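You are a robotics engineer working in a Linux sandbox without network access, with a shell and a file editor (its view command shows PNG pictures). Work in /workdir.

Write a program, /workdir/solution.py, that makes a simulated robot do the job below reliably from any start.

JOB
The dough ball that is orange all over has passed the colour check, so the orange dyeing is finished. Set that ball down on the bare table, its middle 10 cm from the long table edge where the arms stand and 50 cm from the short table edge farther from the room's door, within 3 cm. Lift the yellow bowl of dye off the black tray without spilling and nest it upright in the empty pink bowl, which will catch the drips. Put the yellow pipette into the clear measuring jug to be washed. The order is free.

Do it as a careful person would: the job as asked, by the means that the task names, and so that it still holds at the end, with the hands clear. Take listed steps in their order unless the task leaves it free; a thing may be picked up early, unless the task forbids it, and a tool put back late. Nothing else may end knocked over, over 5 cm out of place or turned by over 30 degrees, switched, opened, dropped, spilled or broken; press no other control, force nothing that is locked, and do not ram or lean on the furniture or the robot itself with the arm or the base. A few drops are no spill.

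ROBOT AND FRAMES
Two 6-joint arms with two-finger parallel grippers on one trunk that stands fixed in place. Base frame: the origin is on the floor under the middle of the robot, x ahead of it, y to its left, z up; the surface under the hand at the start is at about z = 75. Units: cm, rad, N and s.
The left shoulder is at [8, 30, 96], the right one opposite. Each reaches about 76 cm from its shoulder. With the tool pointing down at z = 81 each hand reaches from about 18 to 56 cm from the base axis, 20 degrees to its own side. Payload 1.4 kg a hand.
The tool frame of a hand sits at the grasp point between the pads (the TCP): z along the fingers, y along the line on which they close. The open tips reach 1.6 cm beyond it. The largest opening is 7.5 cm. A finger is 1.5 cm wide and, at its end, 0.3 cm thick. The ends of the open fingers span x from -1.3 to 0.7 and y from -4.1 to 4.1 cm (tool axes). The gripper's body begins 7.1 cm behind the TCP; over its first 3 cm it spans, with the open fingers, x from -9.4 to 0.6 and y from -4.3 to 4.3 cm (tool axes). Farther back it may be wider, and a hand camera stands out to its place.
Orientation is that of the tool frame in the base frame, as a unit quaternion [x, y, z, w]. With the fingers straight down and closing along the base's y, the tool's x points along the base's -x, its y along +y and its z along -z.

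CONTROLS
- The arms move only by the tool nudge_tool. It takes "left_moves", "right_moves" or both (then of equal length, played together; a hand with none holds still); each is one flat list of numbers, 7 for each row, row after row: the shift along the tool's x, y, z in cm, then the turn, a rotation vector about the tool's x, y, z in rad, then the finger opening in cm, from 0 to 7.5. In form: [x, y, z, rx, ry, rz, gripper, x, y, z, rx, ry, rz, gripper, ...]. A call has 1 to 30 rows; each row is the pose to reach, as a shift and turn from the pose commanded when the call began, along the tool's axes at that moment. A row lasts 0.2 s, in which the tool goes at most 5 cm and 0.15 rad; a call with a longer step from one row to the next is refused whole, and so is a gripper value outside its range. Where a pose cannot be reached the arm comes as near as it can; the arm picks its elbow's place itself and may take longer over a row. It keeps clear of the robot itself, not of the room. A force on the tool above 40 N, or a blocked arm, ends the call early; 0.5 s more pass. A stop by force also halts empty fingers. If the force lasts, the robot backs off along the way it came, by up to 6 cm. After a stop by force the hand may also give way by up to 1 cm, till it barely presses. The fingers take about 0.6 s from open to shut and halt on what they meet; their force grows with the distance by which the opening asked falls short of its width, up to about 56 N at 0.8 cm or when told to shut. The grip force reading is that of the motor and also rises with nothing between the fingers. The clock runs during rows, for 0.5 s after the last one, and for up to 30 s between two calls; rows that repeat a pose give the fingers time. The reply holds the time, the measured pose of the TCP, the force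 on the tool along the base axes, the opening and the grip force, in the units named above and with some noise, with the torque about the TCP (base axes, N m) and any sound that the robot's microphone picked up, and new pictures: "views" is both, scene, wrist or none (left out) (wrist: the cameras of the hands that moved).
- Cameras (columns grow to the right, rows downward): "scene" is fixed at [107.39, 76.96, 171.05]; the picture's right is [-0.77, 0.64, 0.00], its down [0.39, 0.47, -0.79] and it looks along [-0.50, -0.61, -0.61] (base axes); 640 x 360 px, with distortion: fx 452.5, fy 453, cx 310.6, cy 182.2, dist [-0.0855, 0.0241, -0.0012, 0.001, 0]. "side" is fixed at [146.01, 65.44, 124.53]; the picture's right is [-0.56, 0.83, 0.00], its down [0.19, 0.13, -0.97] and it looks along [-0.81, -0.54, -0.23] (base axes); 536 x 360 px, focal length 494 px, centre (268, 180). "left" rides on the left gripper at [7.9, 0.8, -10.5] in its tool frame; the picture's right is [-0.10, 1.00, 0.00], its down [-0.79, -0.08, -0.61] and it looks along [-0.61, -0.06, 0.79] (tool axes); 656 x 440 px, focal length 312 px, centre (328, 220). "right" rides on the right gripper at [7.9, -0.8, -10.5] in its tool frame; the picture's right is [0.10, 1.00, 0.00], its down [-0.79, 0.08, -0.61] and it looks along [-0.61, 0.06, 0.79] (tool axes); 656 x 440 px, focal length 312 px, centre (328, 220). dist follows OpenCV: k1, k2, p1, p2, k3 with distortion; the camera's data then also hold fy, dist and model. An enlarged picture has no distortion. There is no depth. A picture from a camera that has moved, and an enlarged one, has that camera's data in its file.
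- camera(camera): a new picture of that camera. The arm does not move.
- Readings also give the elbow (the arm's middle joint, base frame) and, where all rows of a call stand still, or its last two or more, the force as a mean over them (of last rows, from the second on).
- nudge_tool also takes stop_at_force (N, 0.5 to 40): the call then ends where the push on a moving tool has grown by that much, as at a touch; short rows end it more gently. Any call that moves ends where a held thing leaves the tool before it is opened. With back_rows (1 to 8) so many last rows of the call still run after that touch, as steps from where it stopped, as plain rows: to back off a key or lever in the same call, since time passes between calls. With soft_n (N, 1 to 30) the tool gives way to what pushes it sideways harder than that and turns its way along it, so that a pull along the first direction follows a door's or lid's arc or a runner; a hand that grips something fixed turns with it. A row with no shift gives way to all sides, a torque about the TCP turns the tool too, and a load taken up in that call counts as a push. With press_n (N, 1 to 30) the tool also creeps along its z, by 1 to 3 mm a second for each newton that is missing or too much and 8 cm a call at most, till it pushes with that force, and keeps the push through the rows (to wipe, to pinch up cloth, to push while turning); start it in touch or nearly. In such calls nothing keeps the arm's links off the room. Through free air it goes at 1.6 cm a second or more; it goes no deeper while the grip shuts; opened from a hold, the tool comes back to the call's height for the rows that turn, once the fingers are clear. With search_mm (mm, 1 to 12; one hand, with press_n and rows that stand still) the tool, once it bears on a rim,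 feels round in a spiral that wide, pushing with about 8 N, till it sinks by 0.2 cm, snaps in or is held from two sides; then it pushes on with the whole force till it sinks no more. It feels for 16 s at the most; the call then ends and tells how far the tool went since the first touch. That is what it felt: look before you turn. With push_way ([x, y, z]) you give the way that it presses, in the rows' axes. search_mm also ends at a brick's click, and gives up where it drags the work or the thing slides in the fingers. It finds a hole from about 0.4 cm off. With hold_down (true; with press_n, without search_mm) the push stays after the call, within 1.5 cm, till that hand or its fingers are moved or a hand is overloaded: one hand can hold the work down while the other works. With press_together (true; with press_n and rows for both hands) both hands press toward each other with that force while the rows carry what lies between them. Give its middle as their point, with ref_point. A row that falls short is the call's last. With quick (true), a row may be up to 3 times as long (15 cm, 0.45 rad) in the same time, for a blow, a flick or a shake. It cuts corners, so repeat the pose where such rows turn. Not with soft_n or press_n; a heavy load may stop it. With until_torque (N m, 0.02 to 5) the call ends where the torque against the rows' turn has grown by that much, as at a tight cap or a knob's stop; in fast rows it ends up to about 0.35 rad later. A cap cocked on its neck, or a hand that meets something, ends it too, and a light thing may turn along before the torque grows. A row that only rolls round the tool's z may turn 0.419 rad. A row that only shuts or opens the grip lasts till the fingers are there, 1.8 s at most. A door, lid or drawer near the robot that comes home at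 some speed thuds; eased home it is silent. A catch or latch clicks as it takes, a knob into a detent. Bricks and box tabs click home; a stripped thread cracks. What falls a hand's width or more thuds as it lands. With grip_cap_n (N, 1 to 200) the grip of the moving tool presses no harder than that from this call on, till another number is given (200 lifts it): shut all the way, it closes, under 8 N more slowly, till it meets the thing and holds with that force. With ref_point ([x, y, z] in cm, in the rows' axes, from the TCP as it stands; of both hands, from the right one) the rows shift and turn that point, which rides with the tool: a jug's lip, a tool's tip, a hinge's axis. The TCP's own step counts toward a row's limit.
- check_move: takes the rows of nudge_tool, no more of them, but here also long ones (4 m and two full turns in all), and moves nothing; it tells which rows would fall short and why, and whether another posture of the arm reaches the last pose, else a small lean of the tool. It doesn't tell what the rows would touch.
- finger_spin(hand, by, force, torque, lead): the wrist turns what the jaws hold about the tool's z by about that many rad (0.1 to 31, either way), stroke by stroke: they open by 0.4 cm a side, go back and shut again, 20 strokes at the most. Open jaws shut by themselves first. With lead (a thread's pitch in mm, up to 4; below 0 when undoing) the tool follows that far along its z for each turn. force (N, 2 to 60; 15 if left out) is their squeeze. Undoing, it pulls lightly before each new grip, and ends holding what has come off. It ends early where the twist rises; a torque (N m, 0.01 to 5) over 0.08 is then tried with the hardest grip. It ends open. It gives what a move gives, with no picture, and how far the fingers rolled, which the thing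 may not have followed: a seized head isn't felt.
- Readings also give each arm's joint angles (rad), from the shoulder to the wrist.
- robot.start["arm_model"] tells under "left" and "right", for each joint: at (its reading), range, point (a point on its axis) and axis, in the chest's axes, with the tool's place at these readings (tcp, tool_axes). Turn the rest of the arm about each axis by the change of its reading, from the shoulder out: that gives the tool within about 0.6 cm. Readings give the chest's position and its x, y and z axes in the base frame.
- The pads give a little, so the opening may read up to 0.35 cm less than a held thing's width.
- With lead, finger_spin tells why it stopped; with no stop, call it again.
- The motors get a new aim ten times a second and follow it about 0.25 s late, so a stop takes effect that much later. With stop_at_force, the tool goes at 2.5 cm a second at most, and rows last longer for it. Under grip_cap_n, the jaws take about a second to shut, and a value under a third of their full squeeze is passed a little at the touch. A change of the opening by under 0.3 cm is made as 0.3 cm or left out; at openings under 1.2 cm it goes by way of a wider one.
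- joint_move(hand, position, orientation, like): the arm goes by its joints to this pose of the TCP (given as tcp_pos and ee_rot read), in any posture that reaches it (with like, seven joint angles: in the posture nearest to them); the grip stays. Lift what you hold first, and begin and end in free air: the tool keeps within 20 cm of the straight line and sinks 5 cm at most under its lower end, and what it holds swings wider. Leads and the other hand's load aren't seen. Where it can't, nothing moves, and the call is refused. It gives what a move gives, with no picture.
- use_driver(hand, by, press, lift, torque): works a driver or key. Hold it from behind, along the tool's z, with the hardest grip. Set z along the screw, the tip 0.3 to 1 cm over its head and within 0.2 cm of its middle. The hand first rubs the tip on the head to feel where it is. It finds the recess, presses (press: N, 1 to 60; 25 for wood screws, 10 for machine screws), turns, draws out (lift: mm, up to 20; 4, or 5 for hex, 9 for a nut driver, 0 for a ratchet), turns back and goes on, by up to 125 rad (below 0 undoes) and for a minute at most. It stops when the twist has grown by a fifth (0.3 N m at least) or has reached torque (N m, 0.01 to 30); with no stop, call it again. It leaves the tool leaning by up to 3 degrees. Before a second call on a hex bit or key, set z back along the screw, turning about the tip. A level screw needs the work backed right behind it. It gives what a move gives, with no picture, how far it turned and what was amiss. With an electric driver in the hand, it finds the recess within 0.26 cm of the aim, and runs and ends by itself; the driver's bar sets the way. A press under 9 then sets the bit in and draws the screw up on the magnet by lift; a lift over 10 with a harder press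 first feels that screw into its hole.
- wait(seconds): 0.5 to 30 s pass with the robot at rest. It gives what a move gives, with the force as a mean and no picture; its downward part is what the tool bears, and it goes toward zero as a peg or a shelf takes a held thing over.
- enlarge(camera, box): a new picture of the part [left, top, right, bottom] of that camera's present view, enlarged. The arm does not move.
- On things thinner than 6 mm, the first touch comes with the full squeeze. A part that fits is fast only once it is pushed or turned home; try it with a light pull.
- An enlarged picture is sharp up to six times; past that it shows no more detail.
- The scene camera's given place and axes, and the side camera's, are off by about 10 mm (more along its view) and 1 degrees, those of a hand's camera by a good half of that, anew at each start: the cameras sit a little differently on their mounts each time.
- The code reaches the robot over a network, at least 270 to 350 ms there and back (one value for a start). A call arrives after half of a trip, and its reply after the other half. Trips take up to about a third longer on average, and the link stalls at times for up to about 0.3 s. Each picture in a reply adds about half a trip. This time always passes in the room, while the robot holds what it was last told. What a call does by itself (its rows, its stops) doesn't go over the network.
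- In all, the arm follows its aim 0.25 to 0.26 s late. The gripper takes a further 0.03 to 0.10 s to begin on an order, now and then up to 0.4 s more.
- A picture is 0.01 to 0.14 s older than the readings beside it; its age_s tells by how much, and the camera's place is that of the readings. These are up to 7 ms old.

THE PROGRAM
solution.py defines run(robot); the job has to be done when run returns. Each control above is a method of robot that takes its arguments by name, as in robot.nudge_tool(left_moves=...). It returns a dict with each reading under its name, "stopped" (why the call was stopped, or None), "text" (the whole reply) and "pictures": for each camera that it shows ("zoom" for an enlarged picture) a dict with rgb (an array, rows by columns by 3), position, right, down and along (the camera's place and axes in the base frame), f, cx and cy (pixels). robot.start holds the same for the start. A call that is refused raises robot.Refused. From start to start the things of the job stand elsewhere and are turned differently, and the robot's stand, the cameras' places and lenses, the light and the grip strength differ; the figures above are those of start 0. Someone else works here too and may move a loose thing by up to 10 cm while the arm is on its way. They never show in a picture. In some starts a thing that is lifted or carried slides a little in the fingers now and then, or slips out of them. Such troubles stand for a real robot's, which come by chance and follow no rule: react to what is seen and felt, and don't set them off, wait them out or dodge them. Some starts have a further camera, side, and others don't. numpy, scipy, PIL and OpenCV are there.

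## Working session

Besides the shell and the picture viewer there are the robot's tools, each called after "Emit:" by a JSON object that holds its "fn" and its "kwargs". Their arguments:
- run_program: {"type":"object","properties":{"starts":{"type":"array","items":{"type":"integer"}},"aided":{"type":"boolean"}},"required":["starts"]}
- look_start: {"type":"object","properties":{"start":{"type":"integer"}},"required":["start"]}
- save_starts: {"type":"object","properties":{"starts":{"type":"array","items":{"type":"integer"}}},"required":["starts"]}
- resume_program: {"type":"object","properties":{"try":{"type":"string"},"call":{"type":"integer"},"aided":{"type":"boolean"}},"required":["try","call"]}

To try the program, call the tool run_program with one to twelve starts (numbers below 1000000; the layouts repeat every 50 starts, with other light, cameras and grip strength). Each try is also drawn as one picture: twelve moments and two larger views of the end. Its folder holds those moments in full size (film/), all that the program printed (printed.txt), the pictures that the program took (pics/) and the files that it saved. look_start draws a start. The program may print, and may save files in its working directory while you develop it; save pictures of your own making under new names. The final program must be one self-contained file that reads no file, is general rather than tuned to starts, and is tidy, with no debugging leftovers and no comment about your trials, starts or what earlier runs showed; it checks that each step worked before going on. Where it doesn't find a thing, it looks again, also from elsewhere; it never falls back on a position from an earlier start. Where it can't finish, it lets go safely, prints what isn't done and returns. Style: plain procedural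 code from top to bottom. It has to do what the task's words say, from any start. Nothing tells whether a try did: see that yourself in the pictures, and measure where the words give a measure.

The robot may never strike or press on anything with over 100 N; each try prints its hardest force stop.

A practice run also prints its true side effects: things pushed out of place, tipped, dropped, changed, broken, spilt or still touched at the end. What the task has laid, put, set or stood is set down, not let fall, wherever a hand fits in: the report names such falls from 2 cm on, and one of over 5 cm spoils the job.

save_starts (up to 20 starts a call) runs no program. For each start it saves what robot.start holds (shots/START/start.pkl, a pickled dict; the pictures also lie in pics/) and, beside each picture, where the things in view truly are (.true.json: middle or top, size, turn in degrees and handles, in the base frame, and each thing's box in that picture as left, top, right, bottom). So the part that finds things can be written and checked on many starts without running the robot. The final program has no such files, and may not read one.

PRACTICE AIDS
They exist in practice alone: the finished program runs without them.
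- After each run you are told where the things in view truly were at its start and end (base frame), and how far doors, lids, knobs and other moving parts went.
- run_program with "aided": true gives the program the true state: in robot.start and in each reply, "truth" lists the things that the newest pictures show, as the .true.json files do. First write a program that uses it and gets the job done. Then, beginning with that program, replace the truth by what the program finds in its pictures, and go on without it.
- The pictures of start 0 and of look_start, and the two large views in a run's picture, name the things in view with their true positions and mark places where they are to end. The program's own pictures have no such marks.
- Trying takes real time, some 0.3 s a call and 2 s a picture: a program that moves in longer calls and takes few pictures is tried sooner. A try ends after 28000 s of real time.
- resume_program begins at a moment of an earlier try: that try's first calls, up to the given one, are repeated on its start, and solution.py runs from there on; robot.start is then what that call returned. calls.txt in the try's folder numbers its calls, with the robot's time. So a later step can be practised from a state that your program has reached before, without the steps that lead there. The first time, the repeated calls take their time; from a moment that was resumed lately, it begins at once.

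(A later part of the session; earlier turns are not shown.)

```bash
cd /workdir; wc -l src/*; cat src/00_head.py src/10_kin.py src/20_move.py
```

```text
   90 src/00_head.py
  111 src/10_kin.py
  173 src/20_move.py
   39 src/30_truth.py
  219 src/30a.py
  233 src/30b.py
  181 src/40_plan.py
  102 src/45_look.py
  312 src/50_job.py
   65 src/90_dev.py
 1525 total
"""Tidy up after the orange dyeing.

The pipette goes into the measuring jug, the all-orange ball onto its place on the
bare table, and the yellow bowl of dye into the pink bowl.

Both hand cameras first survey the table and are calibrated on it. Each step then looks
for its thing, plans a grasp that keeps clear of everything seen, looks again on the
way down, and is repeated until a last look shows that it is done. Where one arm cannot
reach both a thing and its place, it lays the thing down within reach of the other.

Lengths are in cm and angles in degrees. A pose is a pair: the TCP and the tool's axes.
"""
from types import SimpleNamespace

import cv2
import numpy as np
from scipy.optimize import least_squares
from scipy.spatial import cKDTree
from scipy.spatial.distance import cdist
from scipy.spatial.transform import Rotation

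UP = np.array([0.0, 0.0, 1.0])
FLAT = np.array([1.0, 1.0, 0.0])
TABLE_Z = 75.0

FROM_LONG_EDGE, FROM_SHORT_EDGE = 10.0, 50.0

BALL_RADIUS = 2.55
BOWL_FOOT, BOWL_RIM, BOWL_HEIGHT = 4.2, 5.85, 5.5
NESTED_RISE = 1.55
JUG_FOOT, JUG_RIM, JUG_HEIGHT = 5.0, 6.0, 14.5
PIPETTE_LENGTH = 14.8
TRAY_HEIGHT, TRAY_BORDER = 4.2, 4.0
RESTING_HEIGHT = {"yellow": 0.2, "pink": 0.0, "ball": 2.55, "pipette": 0.5, "jug": 0.0}


# ---------------------------------------------------------------- geometry

def unit(v):
    return v / np.linalg.norm(v, axis=-1, keepdims=True)


def dot(a, b):
    return np.sum(a * b, axis=-1)


def apart(a, b):
    """The horizontal distance between points."""
    return np.linalg.norm((a - b) * FLAT, axis=-1)


def at_height(point, height):
    """The point moved to this height above the table."""
    return point * FLAT + np.multiply.outer(TABLE_Z + height, UP)


def level(angle):
    """The horizontal unit vector at this bearing."""
    a = np.radians(angle)
    return np.stack([np.cos(a), np.sin(a), np.zeros_like(a)], axis=-1)


def bearing(v):
    return np.degrees(np.arctan2(v[..., 1], v[..., 0]))


def wrapped(angle):
    return (angle + 180.0) % 360.0 - 180.0


def turn(axis, angle):
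    """Rotation matrices about one axis by these angles."""
    angle = np.radians(np.asarray(angle, float))
    vectors = angle.reshape(-1, 1) * np.asarray(axis, float)
    return Rotation.from_rotvec(vectors).as_matrix().reshape(angle.shape + (3, 3))


def tool_frame(heading, tilt, roll=0.0):
    """Fingers down, tilted toward the heading, and rolled about themselves."""
    return turn(UP, heading) @ turn([0, -1, 0], tilt) @ np.diag([-1.0, 1.0, -1.0]) @ turn(UP, roll)


def angle_between(frame_a, frame_b):
    return np.degrees(Rotation.from_matrix(frame_a.T @ frame_b).magnitude())


def combinations(*choices):
    return [grid.ravel().astype(float) for grid in np.meshgrid(*choices, indexing="ij")]


# ---------------------------------------------------------------- the arms

SIDE = {"left": 1.0, "right": -1.0}
UPPER_ARM, FOREARM, WRIST_LINK = 26.4, 25.22, 7.38
HAND_LENGTH, HAND_OFFSET = 16.66, 4.33
SHOULDER_AHEAD, SHOULDER_Z = 2.0, 96.0
SHORTEST_STRETCH, LONGEST_STRETCH = 17.0, 51.2
FINGER_POINTS = 48


def arm_base(hand):
    return np.array([6.0, 30.0 * SIDE[hand], 0.0])


def heading_to(hand, point):
    return bearing(point - arm_base(hand))


def joints_of(hand, tcp, frame):
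    """The six joint angles for these tool poses, and how far the arm has to stretch."""
    fingers = frame[..., 2]
    wrist = tcp - HAND_LENGTH * fingers - HAND_OFFSET * frame[..., 0] - arm_base(hand)
    swing = np.arctan2(wrist[..., 1], wrist[..., 0])
    ahead, aside = level(np.degrees(swing)), level(np.degrees(swing) + 90)
    link = np.arctan2(dot(fingers, ahead), -fingers[..., 2])
    out = dot(wrist, ahead) - SHOULDER_AHEAD - WRIST_LINK * np.sin(link)
    high = wrist[..., 2] - SHOULDER_Z + WRIST_LINK * np.cos(link)
    stretch, rise = np.hypot(out, high), np.arctan2(high, out)
    s = np.clip(stretch, 5.0, UPPER_ARM + FOREARM - 0.01)
    upper = rise + np.arccos((s * s + UPPER_ARM ** 2 - FOREARM ** 2) / (2 * s * UPPER_ARM))
    fore = rise - np.arccos((s * s + FOREARM ** 2 - UPPER_ARM ** 2) / (2 * s * FOREARM))
    back = -np.cos(link)[..., None] * ahead - np.sin(link)[..., None] * UP
    yaw = np.arcsin(np.clip(dot(fingers, aside), -1, 1))
    roll = np.arctan2(dot(np.cross(back, frame[..., 0]), fingers), dot(back, frame[..., 0]))
    return np.degrees(np.stack([swing, upper, fore - upper, link - fore, yaw, roll], axis=-1)), stretch


def pose_of(hand, joints):
    """The tool pose at these joint angles."""
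    upper, fore, link = np.radians(np.cumsum(joints[1:4]))
    frame = tool_frame(joints[0], np.degrees(link)) @ turn([-1, 0, 0], joints[4]) @ turn(UP, joints[5])
    out = SHOULDER_AHEAD + UPPER_ARM * np.cos(upper) + FOREARM * np.cos(fore) + WRIST_LINK * np.sin(link)
    high = SHOULDER_Z + UPPER_ARM * np.sin(upper) + FOREARM * np.sin(fore) - WRIST_LINK * np.cos(link)
    wrist = arm_base(hand) + out * level(joints[0]) + high * UP
    return wrist + HAND_LENGTH * frame[:, 2] + HAND_OFFSET * frame[:, 0], frame


def reach_margin(arm, tcp, frame):
    """How far these poses are from the arm's limits, in about cm; below zero is out of reach."""
    joints, stretch = joints_of(arm.hand, tcp - arm.shift, frame)
    swing, _, _, pitch, yaw, roll = np.moveaxis(joints - arm.error, -1, 0)
    angles = np.min([75 - abs(swing), 86 - abs(pitch - 76), 80 - abs(yaw), 116 - abs(roll)], axis=0)
    return np.min([LONGEST_STRETCH - stretch, stretch - SHORTEST_STRETCH, angles / 3], axis=0)


def hand_outline(hand, opening):
    """Points on the fingers, then on the gripper's body and the camera, in tool axes."""
    points = []
    for z, thick, back in [(1.6, 0.3, -1.0), (0.6, 0.4, -1.3), (-0.4, 0.55, -1.6), (-1.4, 0.8, -2.1),
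                           (-2.4, 1.15, -2.7), (-3.4, 1.5, -3.5), (-4.4, 1.85, -4.6), (-5.4, 2.15, -6.2)]:
        for side in (-1, 1):
            points += [(0.7, side * opening / 2, z), (0.7, side * (opening / 2 + thick), z),
                       (back, side * (opening / 2 + 0.6 * thick), z)]
    half = max(4.6, opening / 2 + 2.5)
    for z in (-6.5, -10.0):
        points += [(x, y, z) for x in np.linspace(-9.4, 0.6, 6) for y in (-half, half)]
        points += [(x, y, z) for x in (-9.4, 0.6) for y in np.linspace(-half, half, 7)[1:-1]]
    for z in (-13.0, -17.0):
        points += [(-HAND_OFFSET + 3.2 * np.cos(a), 3.2 * np.sin(a), z) for a in np.arange(6) * np.pi / 3]
    y = 0.9 * SIDE[hand]
    points += [(x, y, -11.7) for x in (1.0, 3.0, 5.0, 7.0)]
    points += [(9.1 + dx, y + dy, -12.1 + dz) for dy in (-1.2, 1.2)
               for dx, dz in [(1.7, 0.2), (-1.7, -0.2), (-0.2, 1.7), (0.2, -1.7)]]
    return np.array(points)


def placed(points, tcp, frame):
    """Points given in tool axes, in the base frame for each of many poses."""
    return tcp[:, None] + np.einsum("nij,mj->nmi", frame, points)


def hand_points(hand, tcp, frame, opening):
    """The hand's outline and the wrist motor in the base frame, for many poses."""
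    joints = joints_of(hand, tcp, frame)[0]
    wrist = tcp - HAND_LENGTH * frame[..., 2] - HAND_OFFSET * frame[..., 0]
    motor = np.array([(x, y, z) for x in (-6.5, -10.0) for y, z in [(0, 3.4), (2.9, 1.7), (-2.9, 1.7)]])
    return np.hstack([placed(hand_outline(hand, opening), tcp, frame),
                      placed(motor, wrist, tool_frame(joints[:, 0], joints[:, 1:4].sum(axis=1)))])


def gap_to(things, points):
    """The least distance from each set of points to the things, up to 4 cm."""
    return np.minimum(things.query(points, distance_upper_bound=4.0)[0].min(axis=-1), 4.0)


def room(arm, tcp, frame, opening, things):
    """The least distance from the hand to the things, and from all but its fingers to the table."""
    points = hand_points(arm.hand, tcp, frame, opening)
    return np.minimum(gap_to(things, points), points[:, FINGER_POINTS:, 2].min(axis=1) - TABLE_Z - 0.5)


def ease_of(arm, poses, opening, things):
    """For many candidates, each a series of poses: the worst of reach margin and room."""
    ease = 1.5 * np.min([reach_margin(arm, tcp, frame) for tcp, frame in poses], axis=0)
    for tcp, frame in poses:
        alive = ease > 0
        if alive.any():
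            ease[alive] = np.minimum(ease[alive], room(arm, tcp[alive], frame[alive], opening, things))
    return ease


# ---------------------------------------------------------------- moving

FRICTION = np.array([0.22, 0.72, 0.5, 0.43, 0.35, 0.32])
BACKLASH = np.array([0.15, 0.0, 0.0, 0.0, 0.0, 0.0])
LEAST_BEND = 9.0
WIDE = 7.5


class Stopped(Exception):
    """A move has ended early: the hand met something, or lost what it held."""


def read_pose(reply, hand):
    return np.array(reply[hand + "_tcp_pos"]), Rotation.from_quat(reply[hand + "_ee_rot"]).as_matrix()


def new_arm(robot, hand):
    """An arm's state: its last reply and command, what it holds, and its calibration."""
    return SimpleNamespace(robot=robot, hand=hand, reply=robot.start, command=read_pose(robot.start, hand),
                           opening=WIDE, held=None, sag=np.zeros(6), play=np.zeros(6), way=np.zeros(6),
                           error=np.zeros(6), shift=np.zeros(3), mount=np.zeros(3), balance=np.ones(3))


def read_joints(arm):
    return joints_of(arm.hand, *read_pose(arm.reply, arm.hand))[0]


def true_pose(arm, joints):
    """Where the tool really is when the motors read these angles."""
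    tcp, frame = pose_of(arm.hand, joints + arm.error)
    return tcp + arm.shift, frame


def tool_pose(arm):
    return true_pose(arm, read_joints(arm) + arm.play)


def finger_gap(arm):
    return arm.reply[arm.hand + "_finger_gap"]


def holds(arm):
    """Whether the fingers are still held apart by the thing that they have taken."""
    return finger_gap(arm) > 0.6 * arm.held.gap and "left the tool" not in (arm.reply["stopped"] or "")


def send(arm, commands, **options):
    """Play these commanded poses as rows."""
    for first in range(0, len(commands), 30):
        (origin, axes), before = arm.command, read_joints(arm)
        rows = [[*(axes.T @ (tcp - origin)), *Rotation.from_matrix(axes.T @ frame).as_rotvec(), arm.opening]
                for tcp, frame in commands[first:first + 30]]
        arm.reply = arm.robot.nudge_tool(**{arm.hand + "_moves": np.ravel(rows).tolist()}, **options)
        arm.command = commands[first + len(rows) - 1]
        arm.play = np.clip(arm.play + before - read_joints(arm), -BACKLASH, BACKLASH)
        if arm.reply["stopped"] or "out of reach" in arm.reply["text"]:
            arm.command = read_pose(arm.reply, arm.hand)
        if arm.reply["stopped"] or arm.held and not holds(arm):
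            raise Stopped(arm.reply["stopped"] or "the fingers are empty")


def set_fingers(arm, opening, rows=4, **options):
    arm.opening = opening
    send(arm, [arm.command] * rows, **options)


def relax(arm):
    """Stop pressing: command the pose that the tool has."""
    arm.sag, arm.way = np.zeros(6), np.zeros(6)
    send(arm, [read_pose(arm.reply, arm.hand)] * 2)


def path(arm, start, end, speed):
    """Poses a row apart on a straight line that starts and ends softly, turning as the wrist can."""
    first, last = (joints_of(arm.hand, *pose)[0] for pose in (start, end))
    swept = abs(last[0] - first[0]) + abs(np.sum(last[1:4] - first[1:4])) + np.abs(last[4:] - first[4:]).sum()
    count = int(1.5 * max(np.linalg.norm(end[0] - start[0]) / (0.2 * speed), swept / min(6.0, 0.7 * speed))) + 2
    time = np.arange(1, count + 1) / count
    return [(start[0] + s * (end[0] - start[0]), pose_of(arm.hand, first + s * (last - first))[1])
            for s in time * time * (3 - 2 * time)]


def motor_angles(arm, tcp, frame, sag):
    """The angles to ask of the motors for this pose, if the tool sags by this shift and turn."""
    frame = Rotation.from_rotvec(sag[3:]).as_matrix() @ frame
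    angles = joints_of(arm.hand, tcp + sag[:3] - arm.shift, frame)[0] - arm.error
    return angles + max(angles[2] + LEAST_BEND, 0.0) * np.array([0.0, 0.5, -1.0, 0.5, 0.0, 0.0])


def follow(arm, poses, touching=False):
    """Go through these poses, leading each joint by what friction holds it back, and learn the sag."""
    at = motor_angles(arm, *tool_pose(arm), arm.sag)
    lead, commands = joints_of(arm.hand, *arm.command)[0] - at, []
    for pose in poses:
        goal = motor_angles(arm, *pose, arm.sag)
        moving = np.abs(goal - at) > 0.1
        arm.way = np.where(moving, np.sign(goal - at), arm.way)
        at, lead = np.where(moving, goal, at), np.where(moving, arm.way * (FRICTION + BACKLASH), lead)
        commands.append(pose_of(arm.hand, at + lead))
    send(arm, commands + commands[-1:] * 2)
    if not touching:
        tcp, frame = tool_pose(arm)
        short = np.concatenate([poses[-1][0] - tcp, Rotation.from_matrix(poses[-1][1] @ frame.T).as_rotvec()])
        most = np.repeat([2.0, 0.06], 3)
        arm.sag = np.clip(arm.sag + 0.6 * short, -most, most)


def within_reach(arm, tcp, frame):
    """The pose, drawn toward the arm's base as far as it takes to reach it."""
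    nearer = tcp - np.arange(0, 30, 0.25)[:, None] * level(heading_to(arm.hand, tcp))
    return nearer[np.argmax(reach_margin(arm, nearer, frame[None].repeat(len(nearer), axis=0)) > 0)], frame


def move(arm, tcp, frame, speed=6.0, touching=False):
    follow(arm, path(arm, tool_pose(arm), within_reach(arm, tcp, frame), speed), touching)


def settle(arm, tcp, frame, speed=5.0):
    """Go straight to a pose, then nudge each joint by what it is still off."""
    if np.linalg.norm(tool_pose(arm)[0] - tcp) > 1.0:
        move(arm, tcp, frame, speed)
    for _ in range(3):
        if np.linalg.norm(tool_pose(arm)[0] - tcp) < 0.3:
            break
        off = motor_angles(arm, tcp, frame, np.zeros(6)) - motor_angles(arm, *tool_pose(arm), np.zeros(6))
        off = np.where(np.abs(off) > 0.1, off.clip(-1.5, 1.5), 0.0)
        before, arm.way = arm.way, np.where(off, np.sign(off), arm.way)
        command = joints_of(arm.hand, *arm.command)[0] + off + 0.7 * (arm.way - before) * (FRICTION + BACKLASH)
        send(arm, path(arm, arm.command, pose_of(arm.hand, command), 3.0))


def rise(arm, height, speed=6.0):
    tcp, frame = tool_pose(arm)
    move(arm, tcp + height * UP, frame, speed)


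def clearance(arm, poses, things):
    """The room that the hand, and what it holds, has at each of these poses."""
    tcp, frame = (np.array(part) for part in zip(*poses))
    free = room(arm, tcp, frame, max(arm.opening, finger_gap(arm)), things)
    if arm.held:
        points = placed(arm.held.outline, tcp, frame)
        free = np.min([free, gap_to(things, points), points[..., 2].min(axis=1) - TABLE_Z], axis=0)
    return free


def travel(arm, tcp, frame, things, speed=14.0):
    """Go to a pose: straight if the way is clear, else over the lowest height that is."""
    ends = [tool_pose(arm), within_reach(arm, tcp, frame)]
    tight = clearance(arm, ends, things)
    for z in np.arange(min(p[2] for p, _ in ends), TABLE_Z + 35, 1.0):
        stops = [within_reach(arm, p + max(z - p[2], 0) * UP, f) for p, f in ends]
        way = path(arm, *stops, 6.0)
        wanted = (tight + 0.3 * cdist([p for p, _ in way], [p for p, _ in ends])).min(axis=1).clip(max=2.0)
        if (clearance(arm, way, things) > wanted - 0.2).all():
            break
    stops = ends[:1] + [stop for stop, (p, _) in zip(stops, ends) if z > p[2] + 0.1] + ends[1:]
    follow(arm, [pose for a, b in zip(stops, stops[1:]) for pose in path(arm, a, b, speed)])


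def lookout(hand, heading, distance, height, tilt):
    return arm_base(hand) + distance * level(heading) + (TABLE_Z + height) * UP, tool_frame(heading, tilt)


def resting_pose(arm):
    return lookout(arm.hand, 20 * SIDE[arm.hand], 26, 24, 10)


def park(arm, things):
    if np.linalg.norm(tool_pose(arm)[0] - resting_pose(arm)[0]) > 3:
        travel(arm, *resting_pose(arm), things)
```

```bash
cd /workdir; cat src/30a*.py src/30b*.py
```

```text
# ---------------------------------------------------------------- the hand cameras

FINGERTIPS = np.array([[0.6, -3.9, 1.55], [0.6, 3.9, 1.55]])
JOINT_ERRORS = np.array([0.8, 0.8, 0.8, 4.0, 4.0, 4.0])
JOINT_DRIFTS = np.array([0.1, 0.15, 0.15, 0.15, 0.15, 0.15])
SHIFT = 0.2
WOOD = np.array([1.58, 1.0, 0.65])


def view_of(arm, picture):
    """A picture of this hand's camera, with the arm's joints and the camera's place in tool axes."""
    start = arm.robot.start["pictures"][arm.hand]
    tcp, frame = read_pose(arm.robot.start, arm.hand)
    axes = Rotation.from_matrix(np.column_stack([start["right"], start["down"], start["along"]])).as_matrix()
    view = SimpleNamespace(arm=arm, joints=read_joints(arm) + arm.play, gap=finger_gap(arm),
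                           eye=(start["position"] - tcp) @ frame, eye_axes=frame.T @ axes,
                           f=picture["f"], centre=np.array([picture["cx"], picture["cy"]]) - 0.5,
                           rgb=cv2.GaussianBlur(picture["rgb"].astype(np.float32) / 255, (0, 0), 0.8))
    return developed(view)


def developed(view):
    """Apply the arm's calibration to a view: its pose, its colours and the part that the hand hides."""
    aimed(view)
    view.hsv = cv2.cvtColor(view.rgb * view.arm.balance.astype(np.float32), cv2.COLOR_RGB2HSV)
    outline = project(view, view.tcp + hand_outline(view.arm.hand, view.gap)[:FINGER_POINTS + 22] @ view.frame.T)
    fingers = outline[:FINGER_POINTS].reshape(-1, 2, 3, 2)
    hand = np.any([filled(view, part) for part in (fingers[:, 0], fingers[:, 1], outline[FINGER_POINTS:])], axis=0)
    view.hidden = grown(hand, 5) | grown(grown(hand, 16) & (view.hsv[..., 1] < 0.5) & (view.hsv[..., 2] < 0.3), 1)
    return view


def aimed(view, drift=0.0):
    view.tcp, view.frame = true_pose(view.arm, view.joints + drift)
    view.position = view.tcp + view.frame @ (view.eye + view.arm.mount)
    view.axes = view.frame @ view.eye_axes
    return view


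def look(arm):
    return view_of(arm, arm.robot.camera(camera=arm.hand)["pictures"][arm.hand])


def project(view, points):
    local = (points - view.position) @ view.axes
    return view.centre + view.f * local[..., :2] / np.maximum(local[..., 2:], 1e-3)


def rays(view, pixels):
    flat = (pixels - view.centre) / view.f
    return unit(np.concatenate([flat, np.ones_like(flat[..., :1])], axis=-1) @ view.axes.T)


def on_plane(view, pixels, height):
    """Where the rays through these pixels come down to this height above the table."""
    along = rays(view, pixels)
    return view.position + along * (TABLE_Z + height - view.position[2]) / np.minimum(along[..., 2:], -1e-3)


def sample(view, image, points):
    """The image's values where these points show; NaN outside the picture."""
    pixels = project(view, points).astype(np.float32).reshape(-1, points.shape[-2], 2)
    values = cv2.remap(image.astype(np.float32), pixels, None, cv2.INTER_LINEAR, borderValue=np.nan)
    return values.reshape(points.shape[:-1])


def plan_grid(step, height):
    """Points that cover the room before the robot, as a map with rows along x."""
    x, y = np.meshgrid(np.arange(28, 88, step), np.arange(-90, 62, step), indexing="ij")
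    return np.stack([x, y, np.full(x.shape, TABLE_Z + height)], axis=-1)


def disc(radius):
    return cv2.getStructuringElement(cv2.MORPH_ELLIPSE, (2 * int(radius) + 1,) * 2)


def grown(mask, radius):
    return cv2.dilate(mask.astype(np.uint8), disc(radius)) > 0


def shrunk(mask, radius):
    return ~grown(~mask, radius)


def filled(view, pixels):
    """The mask of these pixels' convex hull."""
    hull = cv2.convexHull(np.round(np.clip(pixels, -5000, 5000)).reshape(-1, 2).astype(np.int32))
    return cv2.fillConvexPoly(np.zeros(view.rgb.shape[:2], np.uint8), hull, 1) > 0


def blobs(mask, least):
    """The mask's connected parts of at least this many pixels, the largest first."""
    _, labels, stats, _ = cv2.connectedComponentsWithStats(mask.astype(np.uint8))
    return [labels == i for i in np.argsort(-stats[:, cv2.CC_STAT_AREA]) if i and stats[i, cv2.CC_STAT_AREA] >= least]


def coloured(view, hues, saturations, least_value):
    hue, saturation, value = np.moveaxis(view.hsv, -1, 0)
    return (((hue - hues[0]) % 360 < hues[1] - hues[0]) & (saturation > saturations[0])
            & (saturation <= saturations[1]) & (value > least_value))


def wooden(view):
    return coloured(view, (8, 34), (0.3, 0.82), 0.12)


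def calibrate_colours(arm, views):
    """Balance the camera's colours so that the table's wood looks the same in every light."""
    wood = np.vstack([view.rgb[wooden(view) & (view.rgb[..., 0] < 0.95)] for view in views])
    if len(wood) > 10000:
        arm.balance = WOOD / np.median(wood / wood[:, 1:2], axis=0)


def calibrate_mount(arm, views):
    """Find where the camera really sits, from the open fingers: they alone are dark in every view."""
    value = np.max([view.hsv[..., 2] for view in views], axis=0)
    fingers = blobs(grown(shrunk(value < 0.5 * np.median(value[:220]), 1), 1), 5000)
    if not fingers:
        return
    rows, columns = np.nonzero(np.any(fingers, axis=0))
    view, tips = views[0], []
    for half in (columns < view.centre[0], columns > view.centre[0]):
        top = half & (rows <= rows[half].min() + 2)
        tips.append([columns[top].mean(), rows[top].mean()])

    def miss(mount):
        local = (FINGERTIPS - view.eye - mount) @ view.eye_axes
        return (view.centre + view.f * local[:, :2] / local[:, 2:] - tips).ravel()

    fit = least_squares(miss, np.zeros(3))
    if np.abs(fit.fun).max() < 6 and np.linalg.norm(fit.x) < 3:
        arm.mount = fit.x


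def table_marks(view):
    """The table's grain and scratches, seen as from above: their places, pixels and descriptors."""
    grid = plan_grid(0.1, 0.0)
    near = apart(grid, view.position) < 2.0 * (view.position[2] - TABLE_Z)
    wood = shrunk(grown(near & (sample(view, wooden(view), grid) > 0.5), 3), 5).astype(np.float32)
    grey = wood * np.log(np.nan_to_num(sample(view, view.rgb[..., 1], grid)) + 0.04)
    detail = wood * (grey - cv2.GaussianBlur(grey, (0, 0), 7) / (cv2.GaussianBlur(wood, (0, 0), 7) + 1e-4))
    detail = np.clip(128 + 35 * detail / np.sqrt(cv2.GaussianBlur(detail ** 2, (0, 0), 12) + 1e-4), 0, 255).astype(np.uint8)
    sift = cv2.SIFT_create(2500, contrastThreshold=0.03)
    upright = {mark.pt: cv2.KeyPoint(*mark.pt, max(mark.size, 5), 0)
               for mark in sift.detect(detail, shrunk(wood > 0, 4).astype(np.uint8))}
    marks, descriptors = sift.compute(detail, list(upright.values()))
    places = grid[0, 0] + 0.1 * np.array([(mark.pt[1], mark.pt[0], 0) for mark in marks]).reshape(-1, 3)
    return SimpleNamespace(view=view, places=places, pixels=project(view, places), descriptors=descriptors)


def common_marks(a, b, reach):
    """The pixels at which two views show the same marks on the table, if these seem no farther apart than reach."""
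    if min(len(a.places), len(b.places)) < 15:
        return None
    near = (cdist(a.places, b.places) < reach).astype(np.uint8)
    pairs = [(two[0].queryIdx, two[0].trainIdx) for two in cv2.BFMatcher().knnMatch(a.descriptors, b.descriptors, 2, near)
             if len(two) == 2 and two[0].distance < min(0.85 * two[1].distance, 330)]
    if len(pairs) < 15:
        return None
    i, j = np.transpose(pairs)
    agree = np.flatnonzero(cv2.findHomography(a.places[i, :2], b.places[j, :2], cv2.RANSAC, 0.15)[1])
    agree = agree[::len(agree) // 120 + 1]
    return (a.view, b.view, a.pixels[i[agree]], b.pixels[j[agree]]) if len(agree) >= 15 else None


def mark_misses(links):
    """By how many pixels the views disagree on their common marks, the large misses damped."""
    miss = np.concatenate([np.zeros(0)] + [(project(b, on_plane(a, in_a, 0.0)) - in_b).ravel()
                                           for a, b, in_a, in_b in links])
    return miss / (1 + miss ** 2) ** 0.25


def calibrate_joints(arms, views, reach):
    """Find how far each joint lies from its reading, so that all views agree on the table's top."""
    marks = [table_marks(view) for view in views]
    links = list(filter(None, (common_marks(a, b, reach) for k, a in enumerate(marks) for b in marks[:k])))

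    def misses(x):
        errors, drifts = x[:9 * len(arms)].reshape(-1, 9), x[9 * len(arms):].reshape(-1, 6)
        for arm, error in zip(arms, errors):
            start = read_pose(arm.robot.start, arm.hand)
            arm.error = error[:6] * JOINT_ERRORS
            arm.shift = start[0] - pose_of(arm.hand, joints_of(arm.hand, *start)[0] + arm.error)[0] + SHIFT * error[6:]
        for view, drift in zip(views, drifts):
            aimed(view, drift * JOINT_DRIFTS)
        return np.concatenate([x, mark_misses(links)])

    misses(least_squares(misses, np.zeros(9 * len(arms) + 6 * len(views)), max_nfev=25).x)
    return links


def mosaic(views, images, step, height):
    """The median of what the views show of each point of a map at this height; NaN where none does."""
    grid = plan_grid(step, height)
    layers = np.sort([np.where(apart(grid, view.position) < 1.6 * (view.position[2] - TABLE_Z),
                               sample(view, np.where(view.hidden, np.nan, image), grid), np.nan)
                      for view, image in zip(views, images)], axis=0)
    return grid, np.take_along_axis(layers, np.isfinite(layers).sum(axis=0, keepdims=True) // 2 % len(views), axis=0)[0]


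def find_table(views):
    """The table's corner at the robot's right, away from the door, and the directions of its edges."""
    grid, redness = mosaic(views, [view.rgb[..., 0] - view.rgb[..., 2] for view in views], 0.2, 0.0)
    step = np.nan_to_num(redness[4:] - redness[:-4]).clip(0, 0.3)
    x, y = grid[2:-2][step > 0.1][:, :2].T
    slopes, bins = np.arange(-0.2, 0.2, 0.002), np.arange(28, 70, 0.2) + 0.1
    votes = np.array([np.convolve(np.histogram(x - slope * y, bins, weights=step[step > 0.1])[0], [1, 2, 1], "same")
                      for slope in slopes])
    i, j = np.unravel_index(np.argmax(votes), votes.shape)
    along = unit(np.array([slopes[i], 1.0, 0.0]))
    inward, origin = np.cross(along, UP), np.array([bins[j] + 0.1, 0.0, TABLE_Z])

    way = np.arange(-90, 0, 0.1)
    strip = origin + way[:, None, None] * along + np.arange(1.5, 12, 0.5)[:, None] * inward
    wood = np.nansum([sample(view, np.where(view.hidden, np.nan, wooden(view) - 0.5), strip) for view in views], axis=(0, 2))
    k = np.argmin(np.cumsum(wood.clip(-5, 5)))
    if votes[i, j] < 100 or k < 20 or wood[k - 20:k].mean() > -2 or wood[k:k + 20].mean() < 2:
        return None
    return SimpleNamespace(corner=origin + (way[k] + 0.05) * along, inward=inward, along=along)


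# ---------------------------------------------------------------- finding things

DIRECTIONS = level(np.arange(0, 360, 2.0))[:, :2]


def new_thing(middle, heading=0.0, **more):
    """A thing's place: the middle of the ball or the pipette, the foot's middle of a vessel."""
    return SimpleNamespace(middle=middle, heading=heading, **more)


def ring(middle, radius, height):
    return middle + radius * level(np.arange(0, 360, 35 / radius)) + height * UP


def outline_of(name, thing):
    """Points on a thing's surface."""
    if name == "ball":
        return np.vstack([ring(thing.middle, BALL_RADIUS * np.cos(a), 0.95 * BALL_RADIUS * np.sin(a))
                          for a in np.linspace(-1.4, 1.4, 11)])
    if name == "pipette":
        return thing.middle + np.linspace(-0.5, 0.5, 25)[:, None] * PIPETTE_LENGTH * level(thing.heading)
    foot, rim, height = (JUG_FOOT, JUG_RIM, JUG_HEIGHT) if name == "jug" else (BOWL_FOOT, BOWL_RIM, BOWL_HEIGHT)
    wall = [ring(thing.middle, foot + s * (rim - foot), s * height) for s in np.linspace(0, 1, int(height) + 2)]
    spout = [ring(thing.middle, rim + 1.2, height - 0.3)] if name == "jug" else []
    return np.vstack(wall + spout)


def colour_mask(view, name):
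    """Where the view shows the colours of the ball or of a bowl."""
    hue, saturation, value = np.moveaxis(view.hsv, -1, 0)
    if name == "ball":
        return (coloured(view, (20, 46), (0.55, 1.1), 0.0) & (saturation * value > 0.13)
                & ((hue - 22) / 10 + (saturation - 0.62) / 0.25 > 0.9))
    if name == "yellow":
        dye = coloured(view, (-5, 20), (0.85, 1.1), 0.25)
        return dye | coloured(view, (37, 65), (0.42, 1.1), 0.0) & (saturation * value > 0.13)
    return coloured(view, (-50, 7), (0.14, 0.7), 0.25)


def border_of(blob, hidden):
    """The blob's outer edge, where neither the picture's frame nor something nearer cuts it off."""
    edge = np.vstack(cv2.findContours(blob.astype(np.uint8), cv2.RETR_EXTERNAL, cv2.CHAIN_APPROX_NONE)[0])[:, 0]
    edge = edge[shrunk(np.pad(~hidden[1:-1, 1:-1], 1), 3)[edge[:, 1], edge[:, 0]]]
    return edge[::len(edge) // 150 + 1].astype(float)


def fit_round(view, name, mask, hidden, guess, spread):
    """Fit the ball's or a bowl's silhouette to the mask near a guess; spread is (sideways, up, tilt)."""
    shape = outline_of(name, new_thing(np.zeros(3)))
    expected = filled(view, project(view, guess + shape))
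    parts = [part for part in blobs(mask, 40) if np.sum(expected & part) > 0.3 * min(part.sum(), expected.sum())]
    border = border_of(np.any(parts, axis=0), hidden) if parts else []
    if len(border) < 25:
        return None
    scale = np.array([spread[0], spread[0], spread[1], np.radians(spread[2]), np.radians(spread[2]), 0.0,
                      0.05 if name == "ball" else 0.01])
    pixels_per_cm = view.f / np.linalg.norm(guess - view.position)

    def outline(x):
        return guess + (x * scale)[:3] + Rotation.from_rotvec((x * scale)[3:6]).apply(shape * (1 + (x * scale)[6]))

    def beyond(x):
        return border @ DIRECTIONS.T - (project(view, outline(x)) @ DIRECTIONS.T).max(axis=0)

    def misses(x, slack):
        miss = beyond(x).max(axis=1) / (slack * pixels_per_cm)
        return np.concatenate([x, np.where(miss > 0, 8, -5) * np.sqrt(np.log1p(miss ** 2) / len(miss))])

    x = np.zeros(7)
    for slack in (0.6, 0.25, 0.12):
        x = least_squares(misses, x + 0.01, args=(slack,), max_nfev=15).x
    close = np.abs(beyond(x).max(axis=1)) < max(2.0, 0.2 * pixels_per_cm)
    silhouette = filled(view, project(view, outline(x)))
    cover = len(set(beyond(x)[close].argmax(axis=1) // 10)) / 18
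    fill = np.sum(mask & silhouette) / (np.sum(silhouette & ~hidden) + 1)
    if name == "ball" and np.mean(mask[grown(silhouette, 0.8 * pixels_per_cm) & ~silhouette]) > 0.3:
        return None
    return new_thing(guess + (x * scale)[:3], axis=Rotation.from_rotvec((x * scale)[3:6]).apply(UP),
                     silhouette=silhouette, cover=cover, fill=fill, score=cover * fill)


def cleaned(mask, hidden):
    return shrunk(grown(grown(shrunk(mask, 1), 1), 2), 2) & ~hidden


def find_round(view, name, hidden, height):
    """The ball or bowl, at about this height, whose silhouette its colours fill best."""
    mask, rise = cleaned(colour_mask(view, name), hidden), 0.0 if name == "ball" else BOWL_HEIGHT / 2
    guesses = [on_plane(view, np.mean(np.nonzero(blob), axis=1)[::-1], height + rise) - rise * UP
               for blob in blobs(mask, 150)[:4]]
    found = [fit_round(view, name, mask, hidden, guess, (8.0, 0.25, 0.5)) for guess in guesses
             if apart(guess, view.position) < 2.0 * (view.position[2] - TABLE_Z)]
    return best_of(thing for thing in found if thing and thing.cover > 0.4 and thing.fill > 0.55)


def best_of(candidates):
    return max(filter(None, candidates), key=lambda candidate: candidate.score, default=None)


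def find_pipette(view, hidden, last=None):
    """The lying pipette: its outline is slid over each thin yellow streak, both ways round."""
    hue, saturation, value = np.moveaxis(view.hsv, -1, 0)
    yellow = np.clip((hue - 33) / 5, -1, 1)
    yellow[(hue > 66) | (saturation < 0.35) | (value < 0.15)] = -1
    yellow[hidden] = 0
    s, across = combinations(np.linspace(-0.49, 0.49, 50) * PIPETTE_LENGTH, np.arange(-1.2, 1.3, 0.15))
    radius = np.interp(s, [-7.4, -3.0, 3.0, 3.9, 7.0, 7.4], [0.12, 0.32, 0.36, 0.62, 0.62, 0.3])
    body, beside = abs(across) <= radius, abs(across) > 1.1
    s, across, body = s[body | beside], across[body | beside], body[body | beside]

    def best_near(middle, heading, shifts, slides, turns):
        shift, slide, swing = combinations(shifts, slides, turns)
        ahead, aside = level(heading + swing), level(heading + swing + 90)
        middles = middle + shift[:, None] * ahead + slide[:, None] * aside
        points = middles[:, None] + s[:, None] * ahead[:, None] + across[:, None] * aside[:, None]
        seen = np.nan_to_num(sample(view, yellow, points + 0.025 * s[:, None] * UP))
        score = (seen[:, body].sum(axis=1) - 3 * seen[:, ~body].clip(0, 1).sum(axis=1)) / body.sum()
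        if last:
            score -= 0.01 * apart(middles, last.middle).clip(0, 2) + 0.02 * (abs(wrapped(heading + swing - last.heading)) > 90)
        i = np.argmax(score)
        return new_thing(middles[i], wrapped(heading + swing[i]), score=score[i], shown=np.mean(seen[i, body] != 0))

    found = []
    for blob in blobs(grown(shrunk(yellow > 0, 1), 3), 200)[:6]:
        points = on_plane(view, np.argwhere(blob & (yellow > 0))[:, ::-1], RESTING_HEIGHT["pipette"])
        middle = points.mean(axis=0)
        if apart(middle, view.position) > 2.0 * (view.position[2] - TABLE_Z):
            continue
        heading = bearing(np.linalg.svd(points - middle, full_matrices=False)[2][0])
        for way in (heading, heading + 180):
            fit = best_near(middle, way, np.arange(-7, 7.1, 0.5), [-0.2, 0, 0.2], [-3, 0, 3])
            found.append(best_near(fit.middle, fit.heading, np.arange(-1, 1.1, 0.2), np.arange(-0.3, 0.31, 0.06), np.arange(-3, 3.1, 0.6)))
    return best_of(fit for fit in found if fit.score > 0.25 and fit.score > 0.5 * fit.shown)


def jug_scores(view, middles):
    """How well the milky outline of a jug at each of these places stands out against the wood."""
    milky = coloured(view, (0, 361), (-1, 0.36), 0.25).astype(np.float32)
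    wood = coloured(view, (8, 34), (0.46, 0.85), 0.12).astype(np.float32)
    flare, above = (JUG_RIM - JUG_FOOT) / JUG_HEIGHT, view.position[2] - TABLE_Z
    half = np.degrees(np.arccos(np.clip((JUG_FOOT + flare * above) / apart(middles, view.position), 0, 1)))
    round_foot = np.concatenate([-np.ones(12), np.linspace(-1, 1, 20), np.ones(12)])
    height = np.concatenate([np.linspace(10, 0.5, 12), np.zeros(20), np.linspace(0.5, 10, 12)])
    outward = level(bearing(view.position - middles)[:, None] + half[:, None] * round_foot)
    wall = middles[:, None] + (JUG_FOOT + flare * height)[:, None] * outward + height[:, None] * UP

    def seen(image, margin):
        return np.nan_to_num(sample(view, cv2.GaussianBlur(image * ~view.hidden, (0, 0), 1.5), wall + margin * outward))

    score = seen(milky, -0.4) * seen(wood, 0.4) - 0.5 * seen(wood, -0.8) - seen(wood, -2.5)
    return score.mean(axis=1) * (half > 30)


def find_jug(views):
    middles = plan_grid(0.6, 0.0).reshape(-1, 3)
    middles = middles[np.min([apart(middles, view.position) for view in views], axis=0) < 58]
    for _ in range(2):
        scores = np.array([jug_scores(view, middles) for view in views])
        i = np.argmax(scores.sum(axis=0))
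        jug = new_thing(middles[i], score=scores[:, i].max())
        middles = middles[i] + 0.1 * np.transpose(combinations(np.arange(-6, 7), np.arange(-6, 7), [0]))
    return jug if jug.score > 0.3 else None


def in_jug(view, jug):
    """Whether a long yellow streak shows inside the jug's silhouette."""
    inside = filled(view, project(view, np.vstack([ring(jug.middle, JUG_FOOT, 0), ring(jug.middle, JUG_RIM, JUG_HEIGHT)])))
    streaks = blobs(grown(inside & ~view.hidden & shrunk(coloured(view, (30, 70), (0.2, 1.1), 0.15), 1), 4), 100)
    sides = [sorted(cv2.minAreaRect(np.argwhere(streak).astype(np.float32))[1]) for streak in streaks]
    cm = np.linalg.norm(view.position - jug.middle - JUG_HEIGHT / 2 * UP) / view.f
    return any(length * cm > 4.0 and length > 2.5 * width for width, length in sides)


def track(view, name, hidden, guess, spread):
    """The ball or bowl close to where it is expected, even if much of it is hidden; or None."""
    thing = fit_round(view, name, cleaned(colour_mask(view, name), hidden), hidden, guess, spread)
    return thing if thing and thing.cover > 0.2 and thing.fill > 0.25 else None


def find(w, view, name):
    """A thing that stands or lies on the table or the tray, as this view shows it; or None."""
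    hidden, last = view.hidden, w.things.get(name)
    if name == "jug":
        return find_jug([view])
    if name != "yellow" and "yellow" in w.things:
        hidden = hidden | grown(filled(view, project(view, outline_of("yellow", w.things["yellow"]))), 6)
    if name == "pipette":
        if "jug" in w.things:
            hidden = hidden | filled(view, project(view, outline_of("jug", w.things["jug"])))
        thing = find_pipette(view, hidden, last)
    else:
        thing = best_of([find_round(view, name, hidden, RESTING_HEIGHT[name]),
                         last and track(view, name, hidden, last.middle, (0.5, 0.2, 0.5))])
    return thing if thing and min(apart(thing.middle, arm_base(hand)) for hand in SIDE) < 80 and abs(thing.middle[1]) < 62 else None


def inside_edge(w, points):
    return dot(points - w.table.corner, w.table.inward)


def find_clutter(w, views):
    """Points on everything else: the tray's rim, what no view sees past, and crumbs on the table."""
    step, dark, foreign, shade = 0.4, [], [], []
    for view in views:
        wood, value = wooden(view), view.hsv[..., 2]
        named = np.any([grown(filled(view, project(view, outline_of(name, thing))), 14 if name == "pipette" else 6)
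                        for name, thing in w.things.items()], axis=0)
        black = value < 0.5 * np.percentile(value[wood], 70) if wood.any() else ~wood
        dark.append(black & (view.hsv[..., 1] < 0.55))
        foreign.append(np.where(named | view.hidden, np.nan, grown(shrunk(~wood & ~black, 3), 4)))
        shade.append(np.where(named, np.nan, value / (cv2.morphologyEx(value, cv2.MORPH_CLOSE, disc(9)) + 1e-3)))

    def on_table(points):
        return (inside_edge(w, points) > 1.5) & (dot(points - w.table.corner, w.table.along) > 1.5)

    grid, share = mosaic(views, dark, step, TRAY_HEIGHT - 1.0)
    tray = np.zeros(share.shape, np.uint8)
    for blob in blobs(grown(shrunk(on_table(grid) & (share > 0.5), 1), 1), 500)[:1]:
        cv2.fillConvexPoly(tray, cv2.convexHull(cv2.findNonZero(blob.astype(np.uint8))), 1)
    top = np.interp(step * cv2.distanceTransform(tray, cv2.DIST_L2, 5), [0, step, 1.2, 2.2, TRAY_BORDER],
                    [0, TRAY_HEIGHT - 0.7, TRAY_HEIGHT, TRAY_HEIGHT, 0])
    for height in (1.8, 2.6, 3.4, 4.2):
        seen = np.array([sample(view, mask, at_height(grid, height)) for view, mask in zip(views, foreign)])
        solid = on_table(grid) & ~(seen < 0.5).any(axis=0) & ((seen > 0.5).sum(axis=0) > 1)
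        top[solid] = np.maximum(top[solid], height)
    walls = [at_height(grid[(top > height) & ~shrunk(top > height, 1)], height) for height in (1.0, 2.0, 3.0, 4.0)]

    fine, light = mosaic(views, shade, step / 2, 0.3)
    bare = on_table(fine) & ~grown(cv2.resize(tray, light.shape[::-1]) > 0, 8)
    crumbs = at_height(fine[grown(bare & (light < 0.74), 1)], 0.6)
    return np.vstack([at_height(grid[top > 0], top[top > 0]), crumbs, *walls])
```

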